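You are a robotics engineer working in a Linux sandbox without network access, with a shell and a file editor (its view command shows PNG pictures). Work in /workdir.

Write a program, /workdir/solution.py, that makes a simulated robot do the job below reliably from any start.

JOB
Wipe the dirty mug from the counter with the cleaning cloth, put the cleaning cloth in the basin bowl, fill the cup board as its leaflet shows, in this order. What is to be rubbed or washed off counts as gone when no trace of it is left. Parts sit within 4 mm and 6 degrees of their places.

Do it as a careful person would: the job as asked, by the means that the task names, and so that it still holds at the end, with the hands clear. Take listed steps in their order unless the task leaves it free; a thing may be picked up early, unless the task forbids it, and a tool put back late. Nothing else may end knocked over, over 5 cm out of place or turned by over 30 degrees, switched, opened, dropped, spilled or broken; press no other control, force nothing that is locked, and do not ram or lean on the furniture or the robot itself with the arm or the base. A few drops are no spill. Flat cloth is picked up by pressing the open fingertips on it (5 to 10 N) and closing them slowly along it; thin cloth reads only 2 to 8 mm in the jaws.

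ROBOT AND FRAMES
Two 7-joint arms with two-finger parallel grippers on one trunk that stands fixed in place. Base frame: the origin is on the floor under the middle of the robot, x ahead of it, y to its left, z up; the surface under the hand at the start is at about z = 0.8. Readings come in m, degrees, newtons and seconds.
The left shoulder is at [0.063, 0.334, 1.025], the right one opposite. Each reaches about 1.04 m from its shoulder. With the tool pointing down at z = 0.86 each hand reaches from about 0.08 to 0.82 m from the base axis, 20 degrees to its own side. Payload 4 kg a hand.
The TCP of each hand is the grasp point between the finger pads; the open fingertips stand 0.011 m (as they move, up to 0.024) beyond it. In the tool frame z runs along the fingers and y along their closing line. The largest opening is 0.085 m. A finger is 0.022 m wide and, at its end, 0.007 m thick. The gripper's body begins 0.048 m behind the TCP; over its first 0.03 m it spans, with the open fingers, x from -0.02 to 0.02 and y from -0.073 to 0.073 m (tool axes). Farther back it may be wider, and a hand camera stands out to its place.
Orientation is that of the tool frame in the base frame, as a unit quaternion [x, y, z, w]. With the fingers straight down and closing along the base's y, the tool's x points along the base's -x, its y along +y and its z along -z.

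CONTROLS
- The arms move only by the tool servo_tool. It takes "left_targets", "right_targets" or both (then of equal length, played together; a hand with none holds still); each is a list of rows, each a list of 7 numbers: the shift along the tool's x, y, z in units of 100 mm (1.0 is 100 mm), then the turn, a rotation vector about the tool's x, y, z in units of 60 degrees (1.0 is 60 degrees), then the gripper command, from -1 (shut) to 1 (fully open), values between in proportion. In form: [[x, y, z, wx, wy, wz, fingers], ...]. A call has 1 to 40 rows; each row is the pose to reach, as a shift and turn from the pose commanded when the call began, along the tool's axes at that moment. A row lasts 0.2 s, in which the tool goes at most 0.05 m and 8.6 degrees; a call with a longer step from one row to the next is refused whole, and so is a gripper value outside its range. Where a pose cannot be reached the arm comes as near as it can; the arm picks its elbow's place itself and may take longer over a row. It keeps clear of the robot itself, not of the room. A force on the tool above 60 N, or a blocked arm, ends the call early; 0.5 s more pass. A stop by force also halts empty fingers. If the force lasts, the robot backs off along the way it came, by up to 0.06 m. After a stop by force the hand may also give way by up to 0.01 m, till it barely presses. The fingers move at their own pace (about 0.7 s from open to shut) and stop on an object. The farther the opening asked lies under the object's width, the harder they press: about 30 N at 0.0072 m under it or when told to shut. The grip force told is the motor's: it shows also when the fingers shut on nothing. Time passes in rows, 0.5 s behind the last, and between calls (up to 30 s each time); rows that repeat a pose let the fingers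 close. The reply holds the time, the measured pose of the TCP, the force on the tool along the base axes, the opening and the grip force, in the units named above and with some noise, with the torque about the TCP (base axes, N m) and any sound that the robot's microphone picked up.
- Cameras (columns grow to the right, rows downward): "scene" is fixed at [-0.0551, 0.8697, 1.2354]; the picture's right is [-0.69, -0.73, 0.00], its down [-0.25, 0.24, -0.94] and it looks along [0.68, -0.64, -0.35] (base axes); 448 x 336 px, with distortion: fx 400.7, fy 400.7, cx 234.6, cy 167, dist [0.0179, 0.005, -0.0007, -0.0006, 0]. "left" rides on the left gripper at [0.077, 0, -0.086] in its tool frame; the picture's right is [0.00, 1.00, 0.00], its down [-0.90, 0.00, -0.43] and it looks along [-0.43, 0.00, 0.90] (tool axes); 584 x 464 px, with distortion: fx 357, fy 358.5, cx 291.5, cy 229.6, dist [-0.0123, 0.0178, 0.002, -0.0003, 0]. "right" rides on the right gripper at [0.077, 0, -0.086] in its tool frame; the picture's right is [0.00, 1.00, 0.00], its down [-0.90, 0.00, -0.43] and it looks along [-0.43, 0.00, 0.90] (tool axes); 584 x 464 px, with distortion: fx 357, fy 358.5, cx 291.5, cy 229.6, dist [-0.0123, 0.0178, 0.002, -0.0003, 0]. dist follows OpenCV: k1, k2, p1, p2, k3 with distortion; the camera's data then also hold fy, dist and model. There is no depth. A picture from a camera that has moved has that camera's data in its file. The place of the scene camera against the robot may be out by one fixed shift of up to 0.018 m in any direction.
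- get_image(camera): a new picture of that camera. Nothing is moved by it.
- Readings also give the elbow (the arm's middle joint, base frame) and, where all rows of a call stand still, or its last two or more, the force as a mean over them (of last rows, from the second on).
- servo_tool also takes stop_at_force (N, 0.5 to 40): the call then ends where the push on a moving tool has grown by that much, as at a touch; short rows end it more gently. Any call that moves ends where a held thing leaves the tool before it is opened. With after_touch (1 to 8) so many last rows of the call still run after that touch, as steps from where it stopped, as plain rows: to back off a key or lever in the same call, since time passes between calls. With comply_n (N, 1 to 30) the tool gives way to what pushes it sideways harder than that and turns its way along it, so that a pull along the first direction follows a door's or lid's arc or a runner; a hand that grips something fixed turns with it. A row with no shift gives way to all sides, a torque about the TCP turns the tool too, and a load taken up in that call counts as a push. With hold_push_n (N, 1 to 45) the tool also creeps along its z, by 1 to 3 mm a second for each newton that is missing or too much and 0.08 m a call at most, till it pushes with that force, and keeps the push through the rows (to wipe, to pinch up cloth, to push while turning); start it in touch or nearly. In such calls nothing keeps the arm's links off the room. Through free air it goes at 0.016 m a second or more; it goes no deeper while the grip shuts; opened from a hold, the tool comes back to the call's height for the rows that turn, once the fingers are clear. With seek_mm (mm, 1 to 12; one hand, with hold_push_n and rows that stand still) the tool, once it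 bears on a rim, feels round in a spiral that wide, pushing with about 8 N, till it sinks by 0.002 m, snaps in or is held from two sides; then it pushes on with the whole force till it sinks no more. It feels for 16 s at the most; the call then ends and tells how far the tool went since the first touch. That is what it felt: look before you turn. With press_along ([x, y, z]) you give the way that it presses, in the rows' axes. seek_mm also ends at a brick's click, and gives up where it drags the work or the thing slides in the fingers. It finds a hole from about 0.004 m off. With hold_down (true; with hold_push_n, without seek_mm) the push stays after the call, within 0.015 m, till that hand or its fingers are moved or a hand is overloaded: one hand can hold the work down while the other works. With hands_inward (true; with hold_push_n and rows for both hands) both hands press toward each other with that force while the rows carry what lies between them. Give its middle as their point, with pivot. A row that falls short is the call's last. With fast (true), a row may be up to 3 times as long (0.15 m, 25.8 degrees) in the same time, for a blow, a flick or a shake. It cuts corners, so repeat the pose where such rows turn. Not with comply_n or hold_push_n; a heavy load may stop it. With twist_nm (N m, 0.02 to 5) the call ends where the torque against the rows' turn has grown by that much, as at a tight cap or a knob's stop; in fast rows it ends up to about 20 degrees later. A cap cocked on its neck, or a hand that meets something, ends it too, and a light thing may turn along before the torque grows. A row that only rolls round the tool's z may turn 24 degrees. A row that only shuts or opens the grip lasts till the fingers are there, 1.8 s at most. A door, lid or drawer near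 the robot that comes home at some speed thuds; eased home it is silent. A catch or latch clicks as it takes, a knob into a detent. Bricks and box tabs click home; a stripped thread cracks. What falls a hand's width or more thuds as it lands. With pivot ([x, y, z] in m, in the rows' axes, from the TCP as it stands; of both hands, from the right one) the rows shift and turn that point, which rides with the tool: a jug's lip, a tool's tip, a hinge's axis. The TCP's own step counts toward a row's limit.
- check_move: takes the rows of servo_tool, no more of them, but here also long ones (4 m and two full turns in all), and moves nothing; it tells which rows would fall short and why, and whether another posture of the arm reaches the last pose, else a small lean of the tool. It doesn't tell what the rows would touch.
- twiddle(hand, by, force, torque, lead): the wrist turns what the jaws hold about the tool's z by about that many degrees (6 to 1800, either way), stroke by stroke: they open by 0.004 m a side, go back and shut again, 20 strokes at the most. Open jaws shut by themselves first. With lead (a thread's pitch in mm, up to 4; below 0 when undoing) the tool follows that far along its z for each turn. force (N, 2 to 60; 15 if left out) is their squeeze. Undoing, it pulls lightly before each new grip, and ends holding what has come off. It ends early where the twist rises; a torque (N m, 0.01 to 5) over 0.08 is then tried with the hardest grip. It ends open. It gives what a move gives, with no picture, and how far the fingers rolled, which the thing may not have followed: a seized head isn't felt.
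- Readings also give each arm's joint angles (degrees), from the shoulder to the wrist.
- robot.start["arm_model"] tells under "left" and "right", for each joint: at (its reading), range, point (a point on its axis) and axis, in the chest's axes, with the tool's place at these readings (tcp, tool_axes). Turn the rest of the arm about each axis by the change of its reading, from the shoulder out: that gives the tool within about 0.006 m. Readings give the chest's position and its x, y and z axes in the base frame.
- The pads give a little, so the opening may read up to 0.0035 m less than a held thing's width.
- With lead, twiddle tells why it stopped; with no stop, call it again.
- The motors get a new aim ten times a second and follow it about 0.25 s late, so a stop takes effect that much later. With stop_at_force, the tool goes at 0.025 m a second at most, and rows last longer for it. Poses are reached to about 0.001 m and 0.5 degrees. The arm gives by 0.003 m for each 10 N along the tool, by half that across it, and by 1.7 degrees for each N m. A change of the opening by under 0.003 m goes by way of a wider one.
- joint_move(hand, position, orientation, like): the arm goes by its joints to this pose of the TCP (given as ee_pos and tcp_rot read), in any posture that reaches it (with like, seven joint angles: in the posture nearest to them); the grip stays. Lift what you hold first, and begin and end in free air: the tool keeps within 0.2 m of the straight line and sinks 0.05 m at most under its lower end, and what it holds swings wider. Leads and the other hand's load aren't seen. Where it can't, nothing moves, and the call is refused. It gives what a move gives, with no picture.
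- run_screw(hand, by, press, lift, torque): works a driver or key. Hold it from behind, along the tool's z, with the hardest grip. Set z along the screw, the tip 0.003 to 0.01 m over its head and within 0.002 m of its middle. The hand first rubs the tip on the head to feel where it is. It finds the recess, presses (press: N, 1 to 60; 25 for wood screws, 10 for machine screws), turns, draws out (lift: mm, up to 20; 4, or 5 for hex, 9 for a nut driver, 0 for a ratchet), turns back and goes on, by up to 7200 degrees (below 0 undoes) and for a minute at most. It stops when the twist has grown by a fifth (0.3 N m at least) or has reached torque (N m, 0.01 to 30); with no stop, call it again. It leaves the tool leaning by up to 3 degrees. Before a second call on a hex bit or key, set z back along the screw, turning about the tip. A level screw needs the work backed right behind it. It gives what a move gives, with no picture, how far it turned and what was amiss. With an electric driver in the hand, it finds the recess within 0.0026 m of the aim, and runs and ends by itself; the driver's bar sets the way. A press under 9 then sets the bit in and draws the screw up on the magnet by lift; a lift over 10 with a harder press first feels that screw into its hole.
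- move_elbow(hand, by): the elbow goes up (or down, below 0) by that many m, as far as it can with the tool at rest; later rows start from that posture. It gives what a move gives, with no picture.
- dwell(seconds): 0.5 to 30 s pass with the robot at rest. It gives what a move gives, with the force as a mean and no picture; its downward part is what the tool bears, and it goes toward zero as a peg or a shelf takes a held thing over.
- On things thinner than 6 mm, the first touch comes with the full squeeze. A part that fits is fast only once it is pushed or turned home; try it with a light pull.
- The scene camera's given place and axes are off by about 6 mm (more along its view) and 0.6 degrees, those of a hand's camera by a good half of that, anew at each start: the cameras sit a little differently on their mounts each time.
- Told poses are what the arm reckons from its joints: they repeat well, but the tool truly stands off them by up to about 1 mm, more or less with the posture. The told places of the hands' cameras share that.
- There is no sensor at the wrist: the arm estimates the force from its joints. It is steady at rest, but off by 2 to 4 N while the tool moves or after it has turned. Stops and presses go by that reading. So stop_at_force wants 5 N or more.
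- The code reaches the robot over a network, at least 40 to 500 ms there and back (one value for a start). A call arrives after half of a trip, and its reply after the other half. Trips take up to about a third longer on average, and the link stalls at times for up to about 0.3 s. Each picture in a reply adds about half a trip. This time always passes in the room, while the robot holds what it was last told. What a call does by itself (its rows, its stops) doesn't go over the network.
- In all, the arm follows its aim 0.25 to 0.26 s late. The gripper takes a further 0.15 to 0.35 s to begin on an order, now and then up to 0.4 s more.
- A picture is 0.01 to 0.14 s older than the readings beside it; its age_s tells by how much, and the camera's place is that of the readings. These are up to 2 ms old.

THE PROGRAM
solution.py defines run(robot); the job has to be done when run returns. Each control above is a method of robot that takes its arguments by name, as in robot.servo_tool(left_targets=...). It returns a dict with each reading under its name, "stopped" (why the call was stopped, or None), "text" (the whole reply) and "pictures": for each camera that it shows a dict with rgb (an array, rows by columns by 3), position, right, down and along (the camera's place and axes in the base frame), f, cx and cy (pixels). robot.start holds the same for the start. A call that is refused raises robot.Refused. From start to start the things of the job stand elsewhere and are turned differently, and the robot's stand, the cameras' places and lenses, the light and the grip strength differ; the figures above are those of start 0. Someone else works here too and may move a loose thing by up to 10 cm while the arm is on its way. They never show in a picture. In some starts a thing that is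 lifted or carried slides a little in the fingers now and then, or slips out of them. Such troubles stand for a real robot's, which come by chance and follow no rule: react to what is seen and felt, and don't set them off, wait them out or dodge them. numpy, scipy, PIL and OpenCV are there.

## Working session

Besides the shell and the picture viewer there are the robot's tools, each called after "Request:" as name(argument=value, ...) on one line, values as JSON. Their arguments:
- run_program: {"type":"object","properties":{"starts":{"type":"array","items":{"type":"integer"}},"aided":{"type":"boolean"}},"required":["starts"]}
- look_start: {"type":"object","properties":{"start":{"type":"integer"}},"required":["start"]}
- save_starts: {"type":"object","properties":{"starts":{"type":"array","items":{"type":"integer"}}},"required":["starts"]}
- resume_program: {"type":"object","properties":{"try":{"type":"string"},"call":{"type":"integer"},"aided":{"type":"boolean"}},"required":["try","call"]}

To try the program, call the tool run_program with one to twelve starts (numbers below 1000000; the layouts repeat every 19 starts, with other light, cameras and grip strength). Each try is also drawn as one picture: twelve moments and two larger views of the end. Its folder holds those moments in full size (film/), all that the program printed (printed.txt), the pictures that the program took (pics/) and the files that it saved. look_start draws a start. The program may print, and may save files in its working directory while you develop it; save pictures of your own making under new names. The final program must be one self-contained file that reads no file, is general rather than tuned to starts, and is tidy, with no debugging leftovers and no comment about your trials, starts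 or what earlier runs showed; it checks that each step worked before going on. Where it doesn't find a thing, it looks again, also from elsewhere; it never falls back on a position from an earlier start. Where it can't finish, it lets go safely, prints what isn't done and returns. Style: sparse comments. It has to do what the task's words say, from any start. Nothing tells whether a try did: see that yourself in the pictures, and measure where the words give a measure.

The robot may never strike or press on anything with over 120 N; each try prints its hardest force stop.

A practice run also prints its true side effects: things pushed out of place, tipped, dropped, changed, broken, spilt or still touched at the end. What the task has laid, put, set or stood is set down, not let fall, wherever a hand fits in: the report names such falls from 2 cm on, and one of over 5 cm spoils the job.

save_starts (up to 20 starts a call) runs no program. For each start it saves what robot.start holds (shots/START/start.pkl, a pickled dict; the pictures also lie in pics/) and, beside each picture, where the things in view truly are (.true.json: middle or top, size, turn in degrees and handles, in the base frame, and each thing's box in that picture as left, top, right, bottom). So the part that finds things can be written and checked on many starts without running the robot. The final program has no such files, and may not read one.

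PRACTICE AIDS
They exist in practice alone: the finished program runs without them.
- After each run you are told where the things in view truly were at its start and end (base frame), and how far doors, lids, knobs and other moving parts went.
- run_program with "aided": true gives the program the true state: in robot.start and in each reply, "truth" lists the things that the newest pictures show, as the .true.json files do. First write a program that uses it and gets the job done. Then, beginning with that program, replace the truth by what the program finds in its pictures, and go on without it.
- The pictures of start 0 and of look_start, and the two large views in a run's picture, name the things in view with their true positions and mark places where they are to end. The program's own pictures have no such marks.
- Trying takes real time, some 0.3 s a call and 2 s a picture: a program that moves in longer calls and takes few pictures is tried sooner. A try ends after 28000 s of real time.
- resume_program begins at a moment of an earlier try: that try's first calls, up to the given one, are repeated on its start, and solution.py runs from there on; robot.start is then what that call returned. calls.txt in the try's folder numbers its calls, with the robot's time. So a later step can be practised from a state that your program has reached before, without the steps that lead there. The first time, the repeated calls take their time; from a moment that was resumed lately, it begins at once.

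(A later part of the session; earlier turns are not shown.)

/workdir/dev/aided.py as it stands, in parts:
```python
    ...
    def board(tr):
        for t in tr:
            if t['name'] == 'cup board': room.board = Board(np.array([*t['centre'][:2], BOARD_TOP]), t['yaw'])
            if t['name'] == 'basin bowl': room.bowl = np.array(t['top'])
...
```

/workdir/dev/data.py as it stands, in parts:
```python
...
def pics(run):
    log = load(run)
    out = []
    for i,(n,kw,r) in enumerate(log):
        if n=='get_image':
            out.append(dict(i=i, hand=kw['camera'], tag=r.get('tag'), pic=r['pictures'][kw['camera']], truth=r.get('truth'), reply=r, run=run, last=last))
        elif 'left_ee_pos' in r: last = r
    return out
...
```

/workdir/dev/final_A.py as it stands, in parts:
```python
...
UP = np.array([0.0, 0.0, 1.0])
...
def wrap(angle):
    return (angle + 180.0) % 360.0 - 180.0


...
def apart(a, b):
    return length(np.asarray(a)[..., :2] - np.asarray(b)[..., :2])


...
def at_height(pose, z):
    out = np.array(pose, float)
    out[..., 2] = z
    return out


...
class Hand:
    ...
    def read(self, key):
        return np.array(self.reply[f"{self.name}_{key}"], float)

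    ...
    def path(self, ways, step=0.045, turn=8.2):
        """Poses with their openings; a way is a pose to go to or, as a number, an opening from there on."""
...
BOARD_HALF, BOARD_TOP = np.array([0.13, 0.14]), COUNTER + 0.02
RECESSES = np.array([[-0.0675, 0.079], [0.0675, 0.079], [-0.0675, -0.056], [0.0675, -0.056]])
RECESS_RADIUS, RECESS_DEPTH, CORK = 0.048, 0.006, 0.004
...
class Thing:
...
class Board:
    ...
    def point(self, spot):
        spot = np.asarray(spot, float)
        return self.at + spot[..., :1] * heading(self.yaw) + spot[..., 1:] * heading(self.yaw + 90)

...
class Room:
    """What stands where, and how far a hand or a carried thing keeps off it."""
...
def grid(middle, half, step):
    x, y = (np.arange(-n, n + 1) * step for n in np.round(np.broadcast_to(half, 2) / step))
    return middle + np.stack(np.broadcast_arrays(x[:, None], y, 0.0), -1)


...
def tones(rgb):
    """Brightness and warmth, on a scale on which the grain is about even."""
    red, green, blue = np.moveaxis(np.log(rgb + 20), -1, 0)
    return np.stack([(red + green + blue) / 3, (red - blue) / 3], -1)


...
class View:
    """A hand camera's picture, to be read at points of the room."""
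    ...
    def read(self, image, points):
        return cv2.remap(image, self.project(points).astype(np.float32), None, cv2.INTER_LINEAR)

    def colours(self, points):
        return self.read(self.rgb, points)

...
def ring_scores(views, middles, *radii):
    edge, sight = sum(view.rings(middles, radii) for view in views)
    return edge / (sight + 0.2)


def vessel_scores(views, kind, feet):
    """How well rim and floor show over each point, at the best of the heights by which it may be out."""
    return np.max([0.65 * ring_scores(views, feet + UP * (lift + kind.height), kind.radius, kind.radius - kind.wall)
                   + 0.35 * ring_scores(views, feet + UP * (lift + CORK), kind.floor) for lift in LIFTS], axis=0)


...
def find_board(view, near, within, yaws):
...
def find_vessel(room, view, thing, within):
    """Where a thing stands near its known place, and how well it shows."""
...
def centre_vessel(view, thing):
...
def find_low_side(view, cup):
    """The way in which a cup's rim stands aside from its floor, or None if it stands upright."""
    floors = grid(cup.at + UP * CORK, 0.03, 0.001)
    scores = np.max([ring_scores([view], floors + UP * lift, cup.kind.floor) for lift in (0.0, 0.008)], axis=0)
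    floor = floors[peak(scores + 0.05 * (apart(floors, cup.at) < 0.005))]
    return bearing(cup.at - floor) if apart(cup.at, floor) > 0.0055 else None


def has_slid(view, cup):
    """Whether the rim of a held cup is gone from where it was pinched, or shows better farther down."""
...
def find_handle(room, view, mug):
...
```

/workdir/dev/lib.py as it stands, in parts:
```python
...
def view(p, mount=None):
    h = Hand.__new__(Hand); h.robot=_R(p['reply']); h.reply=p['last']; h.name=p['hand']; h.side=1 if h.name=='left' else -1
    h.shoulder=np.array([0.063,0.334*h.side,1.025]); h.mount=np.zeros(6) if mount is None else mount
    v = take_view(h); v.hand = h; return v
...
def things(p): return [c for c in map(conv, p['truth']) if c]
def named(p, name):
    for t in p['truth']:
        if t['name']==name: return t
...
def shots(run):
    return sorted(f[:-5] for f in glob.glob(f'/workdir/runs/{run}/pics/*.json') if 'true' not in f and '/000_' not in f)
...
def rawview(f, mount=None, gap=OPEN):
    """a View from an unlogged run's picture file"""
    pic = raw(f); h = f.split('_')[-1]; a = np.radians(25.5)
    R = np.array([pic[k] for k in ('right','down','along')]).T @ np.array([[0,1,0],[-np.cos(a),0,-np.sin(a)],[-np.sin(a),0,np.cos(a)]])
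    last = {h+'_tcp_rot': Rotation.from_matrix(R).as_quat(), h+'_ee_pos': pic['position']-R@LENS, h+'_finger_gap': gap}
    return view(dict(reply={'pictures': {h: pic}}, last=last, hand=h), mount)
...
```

View /tmp/a.png

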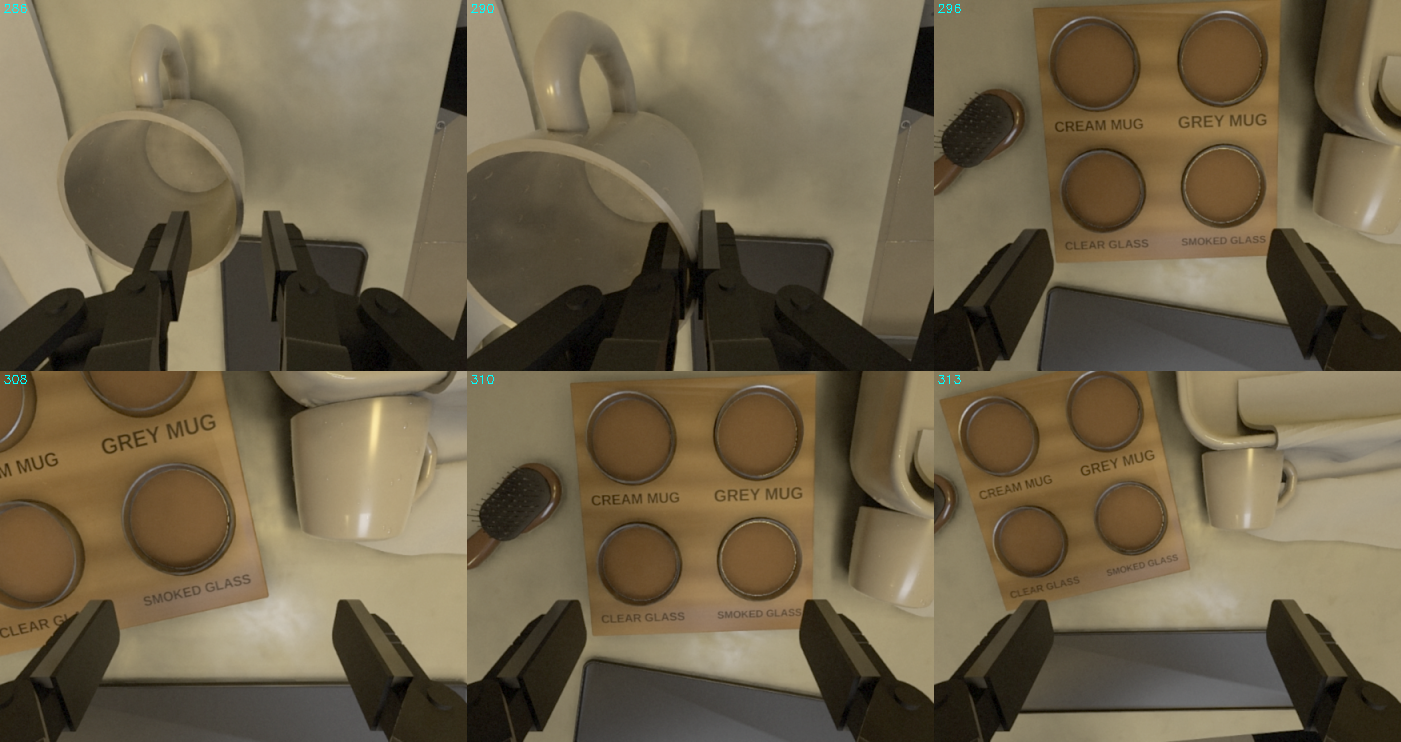

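```bash
cd /workdir && cat > /tmp/a.py <<'EOF'
exec(open('/workdir/dev/lib.py').read())
import time
def quarter_turns(board):
    middle = board.point(RECESSES.mean(0))
    return [Board(Board(middle, yaw).point(-RECESSES.mean(0)), yaw) for yaw in wrap(board.yaw + np.arange(0, 360, 90))]
def lettering(view, board):
    strips = [board.point(recess + grid(np.array([0, -0.0625, 0]), (0.04, 0.004), 0.001)[..., :2]) for recess in RECESSES]
    return np.sort([np.abs(np.diff(tones(view.colours(strip))[..., 0].mean(1))).mean() for strip in strips])
runs=sorted(os.path.basename(r) for r in glob.glob('/workdir/runs/01[3-7]*'))[int(sys.argv[1])::2]
for run in runs:
    f=[f for f in shots(run) if f.endswith('left')][0]; v=rawview(f); t=time.process_time()
    R=[find_board(View(v.picture,np.array([0,0,d,0,0,0.]),v.fingers), at_height(v.lens,BOARD_TOP),0.18,np.arange(0.,360,1.5)) for d in (-0.009,0,0.009)]
    k=np.argmax([r[1] for r in R]); b=R[k][0]; v=View(v.picture,np.array([0,0,0.009*(k-1),0,0,0.]),v.fingers)
    print(run,[(round(r[0].yaw),round(r[1])) for r in R],[(round(1000*lettering(v,q)[0]),round(1000*lettering(v,q).mean())) for q in quarter_turns(b)],round(time.process_time()-t,1),flush=True)
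EOF
python3 /tmp/a.py 0 > /tmp/o0 & python3 /tmp/a.py 1 > /tmp/o1; wait; cat /tmp/o0 /tmp/o1 | tr -d ' '
```

```text
013_start0[(-90,53),(-90,42),(-180,15)][(29,52),(7,8),(6,9),(8,11)]4.7
013_start13[(-93,37),(-93,107),(-3,15)][(82,117),(4,9),(5,6),(5,7)]4.9
013_start16[(-82,26),(-83,106),(-83,11)][(74,114),(6,10),(7,8),(7,8)]4.7
013_start3[(93,60),(93,81),(-177,12)][(96,130),(6,9),(4,9),(5,8)]4.6
013_start4[(3,-5),(-87,34),(-87,107)][(77,114),(6,11),(6,8),(6,7)]4.7
013_start7[(-84,29),(-84,108),(-84,9)][(97,136),(6,9),(4,6),(6,7)]4.8
014_start10[(-94,15),(-94,106),(-93,16)][(64,96),(4,8),(4,5),(6,7)]4.8
014_start15[(-92,25),(-92,105),(90,-2)][(66,94),(7,11),(6,8),(8,10)]4.7
014_start21[(-177,8),(-87,79),(-87,54)][(43,66),(6,8),(4,5),(5,7)]4.7
014_start28[(-91,30),(-91,112),(-1,20)][(106,150),(5,11),(6,8),(8,9)]4.9
014_start33[(-177,-3),(-87,45),(-87,99)][(94,138),(7,10),(6,6),(7,8)]4.9
014_start7[(-84,26),(-84,110),(-84,-9)][(95,137),(7,9),(4,6),(6,7)]4.8
015_start15[(-91,24),(-92,106),(90,2)][(63,93),(8,11),(8,9),(9,9)]4.8
015_start18[(-89,56),(-89,65),(0,9)][(42,67),(7,12),(7,10),(8,9)]4.9
015_start38[(-181,4),(-90,45),(-90,67)][(57,88),(6,9),(6,9),(9,12)]4.9
015_start41[(93,96),(93,21),(-177,0)][(68,99),(8,12),(5,8),(6,9)]4.9
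015_start44[(-75,-9),(-75,68),(-75,78)][(94,146),(6,8),(4,5),(5,6)]4.8
015_start51[(-93,9),(-93,21),(-93,100)][(35,55),(5,10),(6,6),(7,8)]5.0
016_start2[(-87,83),(-87,48),(-177,8)][(72,107),(5,8),(3,3),(6,7)]4.6
016_start42[(-87,71),(-88,63),(2,14)][(75,114),(7,11),(6,7),(8,9)]4.6
016_start47[(-91,70),(-91,65),(-1,21)][(73,114),(5,8),(4,6),(6,7)]4.6
016_start50[(-83,17),(-83,105),(-84,20)][(53,78),(7,9),(7,8),(8,11)]4.5
016_start55[(-87,32),(-87,93),(-86,14)][(63,92),(6,10),(7,9),(7,9)]4.5
016_start60[(93,40),(93,102),(93,-10)][(78,105),(6,11),(4,6),(4,8)]4.5
017_start1000[(-83,16),(-83,109),(-84,26)][(93,137),(6,8),(4,6),(7,10)]4.4
017_start1002[(-87,103),(-87,12),(90,-25)][(52,79),(6,10),(5,6),(6,8)]4.5
017_start1004[(-83,3),(-82,31),(-82,110)][(61,95),(5,8),(4,6),(5,7)]4.5
017_start1006[(2,8),(-88,58),(-89,85)][(66,95),(4,8),(3,7),(5,6)]4.4
017_start1008[(-86,35),(-86,85),(-86,10)][(39,62),(5,10),(5,6),(6,7)]4.5
017_start1010[(93,23),(93,102),(93,-1)][(73,100),(8,12),(5,7),(6,9)]4.4
013_start1[(-176,15),(-86,79),(-86,52)][(69,107),(5,8),(3,5),(4,6)]4.6
013_start14[(-87,34),(-87,105),(3,21)][(60,86),(6,8),(3,3),(4,6)]4.6
013_start21[(-177,12),(-87,79),(-87,52)][(43,67),(5,8),(4,5),(5,7)]4.5
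013_start37[(-89,60),(-89,79),(1,18)][(56,88),(5,11),(5,8),(5,8)]4.6
013_start6[(-75,9),(-75,92),(-75,24)][(33,54),(6,8),(4,5),(6,7)]4.6
013_start9[(-91,97),(-92,27),(-1,6)][(79,115),(7,13),(9,11),(8,10)]4.8
014_start12[(-83,66),(-83,74),(-173,11)][(58,86),(4,7),(3,7),(4,6)]4.6
014_start17[(3,0),(-87,52),(-87,75)][(46,72),(4,9),(4,6),(4,8)]4.5
014_start24[(-78,15),(-78,91),(-78,19)][(41,62),(8,11),(7,9),(8,9)]4.6
014_start30[(-79,34),(-79,103),(11,22)][(93,134),(5,8),(4,4),(6,7)]4.8
014_start4[(3,-9),(-87,36),(-87,106)][(76,111),(6,11),(6,8),(6,7)]4.9
014_start8[(-85,111),(-85,-2),(6,-21)][(100,139),(5,7),(3,4),(5,7)]4.8
015_start168[(-82,55),(-83,85),(7,16)][(47,74),(4,7),(4,6),(5,6)]4.8
015_start2[(-87,83),(-87,47),(-177,8)][(69,107),(5,8),(3,4),(5,6)]4.6
015_start39[(-86,44),(-86,72),(4,9)][(48,77),(7,13),(8,10),(9,10)]4.9
015_start43[(-78,20),(-78,103),(-78,23)][(64,97),(6,9),(5,6),(7,7)]4.8
015_start49[(-170,7),(-79,66),(-79,72)][(76,111),(8,11),(9,11),(8,9)]4.6
015_start8[(-85,110),(-86,2),(6,-22)][(99,139),(4,7),(3,5),(5,7)]4.7
016_start40[(-177,0),(-87,48),(-87,89)][(86,124),(3,7),(3,5),(4,6)]4.7
016_start45[(5,26),(-84,103),(-84,29)][(93,134),(6,9),(4,5),(6,7)]4.7
016_start48[(-94,94),(-94,38),(-3,-9)][(59,98),(6,9),(5,6),(6,8)]4.8
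016_start52[(-87,17),(-87,107),(-87,15)][(54,82),(5,8),(3,4),(4,6)]4.6
016_start57[(-180,21),(-90,71),(-90,32)][(38,65),(5,7),(4,7),(6,9)]4.4
016_start63[(-75,75),(-75,63),(15,19)][(89,130),(7,8),(4,4),(6,7)]4.4
017_start1001[(177,1),(-93,59),(-93,84)][(81,116),(7,11),(8,10),(7,9)]4.4
017_start1003[(-91,96),(90,-8),(0,-1)][(33,56),(5,10),(6,8),(7,8)]4.4
017_start1005[(-87,26),(-87,100),(-87,16)][(72,106),(4,8),(3,4),(4,6)]4.6
017_start1007[(-90,69),(-91,53),(-180,10)][(39,67),(4,6),(2,5),(6,9)]4.8
017_start1009[(-87,44),(-87,87),(3,14)][(51,84),(3,8),(4,6),(5,6)]4.7
017_start1011[(-87,46),(-87,98),(3,15)][(77,112),(5,10),(4,7),(4,6)]4.4
```

```bash
cd /workdir && cat > /tmp/b.py <<'EOF'
exec(open('/workdir/dev/lib.py').read())
runs=sorted(os.path.basename(r) for r in glob.glob('/workdir/runs/016*'))[int(sys.argv[1])::2]
def M(d): return np.array([0,0,d,0,0,0.])
def one(v,k,feet): return (0.65 * ring_scores([v], feet + UP * (k.height), k.radius, k.radius - k.wall)+ 0.35 * ring_scores([v], feet + UP * CORK, k.floor)).max()
for run in runs:
    P=[p for p in pics(run) if p['hand']=='right']; room=Room(); room.bowl=np.array(named(P[0],'basin bowl')['top']); room.board=Board(np.array([.7,.5,.82]),0)
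    L=[(p,min(things(p),key=lambda t:apart(t.at,p['last']['right_ee_pos'] if 'carry' in p['tag'] else p['pic']['position']))) for p in P if p['tag'].split('/')[-1] in ('locate','check_unmoved','convey')]
    p,t=L[0]; ds=np.arange(-0.012,0.0121,0.002); d0=ds[np.argmax([one(view(p,M(d)),t.kind,grid(t.at,0.01,0.001)) for d in ds])]
    print('==',run,round(d0*1000))
    for p,t in L:
        out=[]; tag=p['tag'].split('/')[-1]; room.things=[t]
        for e in (-0.015,-0.011,0,0.011,0.015):
            v=view(p,M(d0+e))
            if tag=='locate':
                at,c=find_vessel(room,v,t,0.12); u=Thing(t.kind,at); u.at=centre_vessel(v,u); s=f'{c-t.kind.clarity:.2f}/{1000*apart(u.at,t.at):.0f}'
                if t.kind.handle: s+=f'/{wrap(find_handle(room,v,Thing(t.kind,u.at)) -t.yaw) if not room.things.clear() else 0:.0f}'; room.things=[t]
                out.append(s+('SUNK' if find_low_side(v,u) is not None else ''))
            elif tag=='check_unmoved': out.append(f"{vessel_scores([v], t.kind, grid(t.at, 0.01, 0.001)).max()-0.65*t.kind.clarity+0.04:.2f}")
            else: out.append('SLID' if has_slid(v,t) else '-')
        print(t.kind.name[:6],tag[:6],*out,flush=True)
EOF
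python3 /tmp/b.py 0 > /tmp/o0 2>&1 & python3 /tmp/b.py 1 > /tmp/o1 2>&1; wait; grep -h == /tmp/o0 /tmp/o1 | tr '\n' ' '; echo; grep -hv == /tmp/o0 /tmp/o1 | sort -k2,2 -k1,1 -s| uniq -c | cut -c6-
```

```text
== 016_start2 -2 == 016_start42 -2 == 016_start47 2 == 016_start50 -2 == 016_start55 2 == 016_start60 -12 == 016_start40 -12 == 016_start45 4 == 016_start48 -12 == 016_start52 6 == 016_start57 4 == 016_start63 8 
 1 clear  check_ 0.12 0.16 0.18 0.19 0.13
 1 clear  check_ 0.14 0.15 0.21 0.15 0.13
 1 clear  check_ 0.14 0.17 0.23 0.19 0.14
 1 clear  check_ 0.11 0.15 0.18 0.18 0.13
 1 clear  check_ 0.12 0.15 0.16 0.18 0.13
 1 clear  check_ 0.10 0.13 0.14 0.18 0.17
 1 clear  check_ 0.14 0.13 0.16 0.22 0.24
 1 clear  check_ 0.13 0.12 0.23 0.20 0.14
 8 clear  convey - - - - -
 1 clear  locate 0.09/3 0.12/2 0.16/3 0.18/2 0.12/7
 1 clear  locate 0.08/6 0.13/3 0.23/2 0.21/2 0.09/5
 1 clear  locate 0.11/3 0.16/3 0.23/1 0.17/1 0.14/2
 1 clear  locate 0.13/1 0.15/1 0.32/2 0.26/3 0.23/4
 1 clear  locate 0.07/4 0.12/3 0.22/1 0.19/3 0.17/3
 1 clear  locate 0.07/9SUNK 0.06/4 0.13/0 0.17/1 0.17/1
 1 clear  locate 0.08/3 0.06/3 0.12/2 0.25/3 0.22/4
 1 clear  locate 0.07/0 0.09/3 0.20/2 0.18/3SUNK 0.21/3SUNK
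 1 smoked check_ 0.13 0.18 0.20 0.16 0.10
 1 smoked check_ 0.14 0.17 0.33 0.26 0.18
 1 smoked check_ 0.11 0.15 0.23 0.22 0.13
 1 smoked check_ 0.11 0.11 0.15 0.26 0.24
 1 smoked check_ 0.13 0.14 0.25 0.24 0.14
 5 smoked convey - - - - -
 1 smoked locate 0.09/3 0.15/4 0.31/2 0.19/1 0.10/2
 1 smoked locate 0.12/1 0.22/1 0.36/2 0.22/3 0.11/3
 1 smoked locate 0.09/2 0.14/2 0.38/2 0.23/3 0.21/4
 1 smoked locate 0.02/3 0.03/4 0.14/3 0.37/2 0.28/1
 1 smoked locate 0.07/1 0.10/3 0.34/2 0.22/3 0.19/5
 1 grey m check_ 0.10 0.18 0.27 0.17 0.12
 1 grey m check_ 0.20 0.17 0.25 0.13 0.12
 1 grey m convey - - - - -
 1 grey m locate 0.16/4/0 0.15/4/0 0.35/3/0 0.14/3/-0 0.15/3/0
 1 grey m check_ 0.11 0.20 0.25 0.16 0.11
 1 grey m convey - - - - -
 1 grey m locate 0.07/3/0 0.09/3/0 0.40/1/0 0.14/0/0 0.07/1/0
 1 grey m locate 0.05/4/0 0.08/3/0 0.40/2/0 0.13/0/0 0.11/0/0
 1 grey m check_ 0.28 0.15 0.18 0.17 0.17
 1 grey m convey - - - - SLID
 1 grey m locate 0.17/6/0 0.10/5/0 0.42/3/0 0.13/2/0 0.05/2/0
 1 grey m locate 0.22/6/0 0.16/5/0 0.41/4/0 0.13/3/0 0.03/3/0
 1 grey m check_ 0.11 0.13 0.24 0.21 0.12
 1 grey m convey - - - - -
 1 grey m locate 0.09/1/-0 0.09/1/-0 0.35/1/-0 0.16/2/-0 0.05/3/-0
 1 grey m locate 0.11/1/-0 0.09/1/-0 0.40/1/-0 0.14/2/-0 0.06/3/-0
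 1 grey m check_ 0.15 0.23 0.32 0.21 0.13
 1 grey m convey - - - - -
 1 grey m check_ 0.18 0.21 0.35 0.22 0.12
 1 grey m convey - - - - -
 1 grey m locate 0.23/2/-0 0.20/1/-0 0.37/1/-0 0.14/2/-0 0.04/2/-0
 1 grey m check_ 0.13 0.13 0.24 0.14 0.05
 1 grey m convey - - - - -
 1 grey m check_ 0.14 0.19 0.31 0.21 0.12
 1 grey m convey - - - - -
 1 grey m locate 0.07/2/0 0.11/2/0 0.44/0/0 0.10/1/0 0.11/2/0
 1 grey m locate 0.11/3/0 0.15/2/0 0.43/1/0 0.08/1/-0 0.10/1/0
 1 grey m check_ 0.10 0.21 0.22 0.12 0.09
 1 grey m convey - - - - -
 1 grey m check_ 0.07 0.09 0.29 0.23 0.16
 1 grey m convey SLID SLID - - -
 1 grey m check_ 0.07 0.08 0.17 0.23 0.14
 1 grey m convey - SLID - - -
 1 grey m locate 0.01/7/2 0.11/5/0 0.15/3/0 0.34/1/0 0.30/1/0
 1 grey m check_ 0.10 0.13 0.20 0.26 0.19
 1 grey m convey - - - - -
 1 grey m check_ 0.16 0.19 0.21 0.27 0.10
 1 grey m convey - - - - -
 1 grey m locate 0.06/6/0 0.17/5/0 0.26/4/0 0.16/3/0 0.19/3/0
 1 grey m check_ 0.13 0.21 0.20 0.18 0.09
 1 grey m convey SLID - - - -
 1 grey m check_ 0.07 0.11 0.31 0.31 0.13
 1 grey m convey SLID SLID - - -
 1 grey m locate 0.00/6/-2 0.10/4/-0 0.16/3/0 0.42/2/0 0.39/2/-0
 1 grey m check_ 0.04 0.09 0.25 0.18 0.19
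 1 grey m locate 0.08/7/-2 0.13/8/-4 0.14/5/-5 0.34/2/74 0.29/2/74
 1 grey m locate -0.02/4/-0 0.10/3/0 0.11/2/0 0.45/2/0 0.32/3/0
 1 grey m check_ 0.16 0.23 0.28 0.18 0.12
 1 grey m convey - - - - -
 1 grey m locate 0.08/7/-1 0.16/6/-1 0.28/3/-0 0.17/1/-1 0.22/2/149
 1 grey m check_ 0.11 0.23 0.29 0.22 0.10
 1 grey m convey SLID SLID - - -
 1 grey m check_ 0.18 0.22 0.29 0.27 0.12
 1 grey m convey - - - - -
 1 grey m locate 0.02/1/0 0.10/1/0 0.39/1/0 0.13/2/0 0.06/3/0
 1 grey m locate 0.03/1/0 0.10/1/0 0.38/1/0 0.13/2/0 0.05/3/0
 1 grey m check_ 0.13 0.26 0.28 0.16 0.08
 1 grey m convey - - - - -
 1 grey m locate 0.14/2/0 0.16/2/0 0.40/2/0 0.08/2/0 0.03/3/0
 1 grey m check_ 0.15 0.18 0.17 0.11 0.08
 1 grey m convey - - - - -
```

```bash
cd /workdir; wc -l dev/p*.py solution.py
```

```text
   195 dev/p1_motion.py
   344 dev/p2_plan.py
   358 dev/p3_vision.py
   441 dev/p4_job.py
    31 dev/plan_test.py
  1321 solution.py
  2690 total
```

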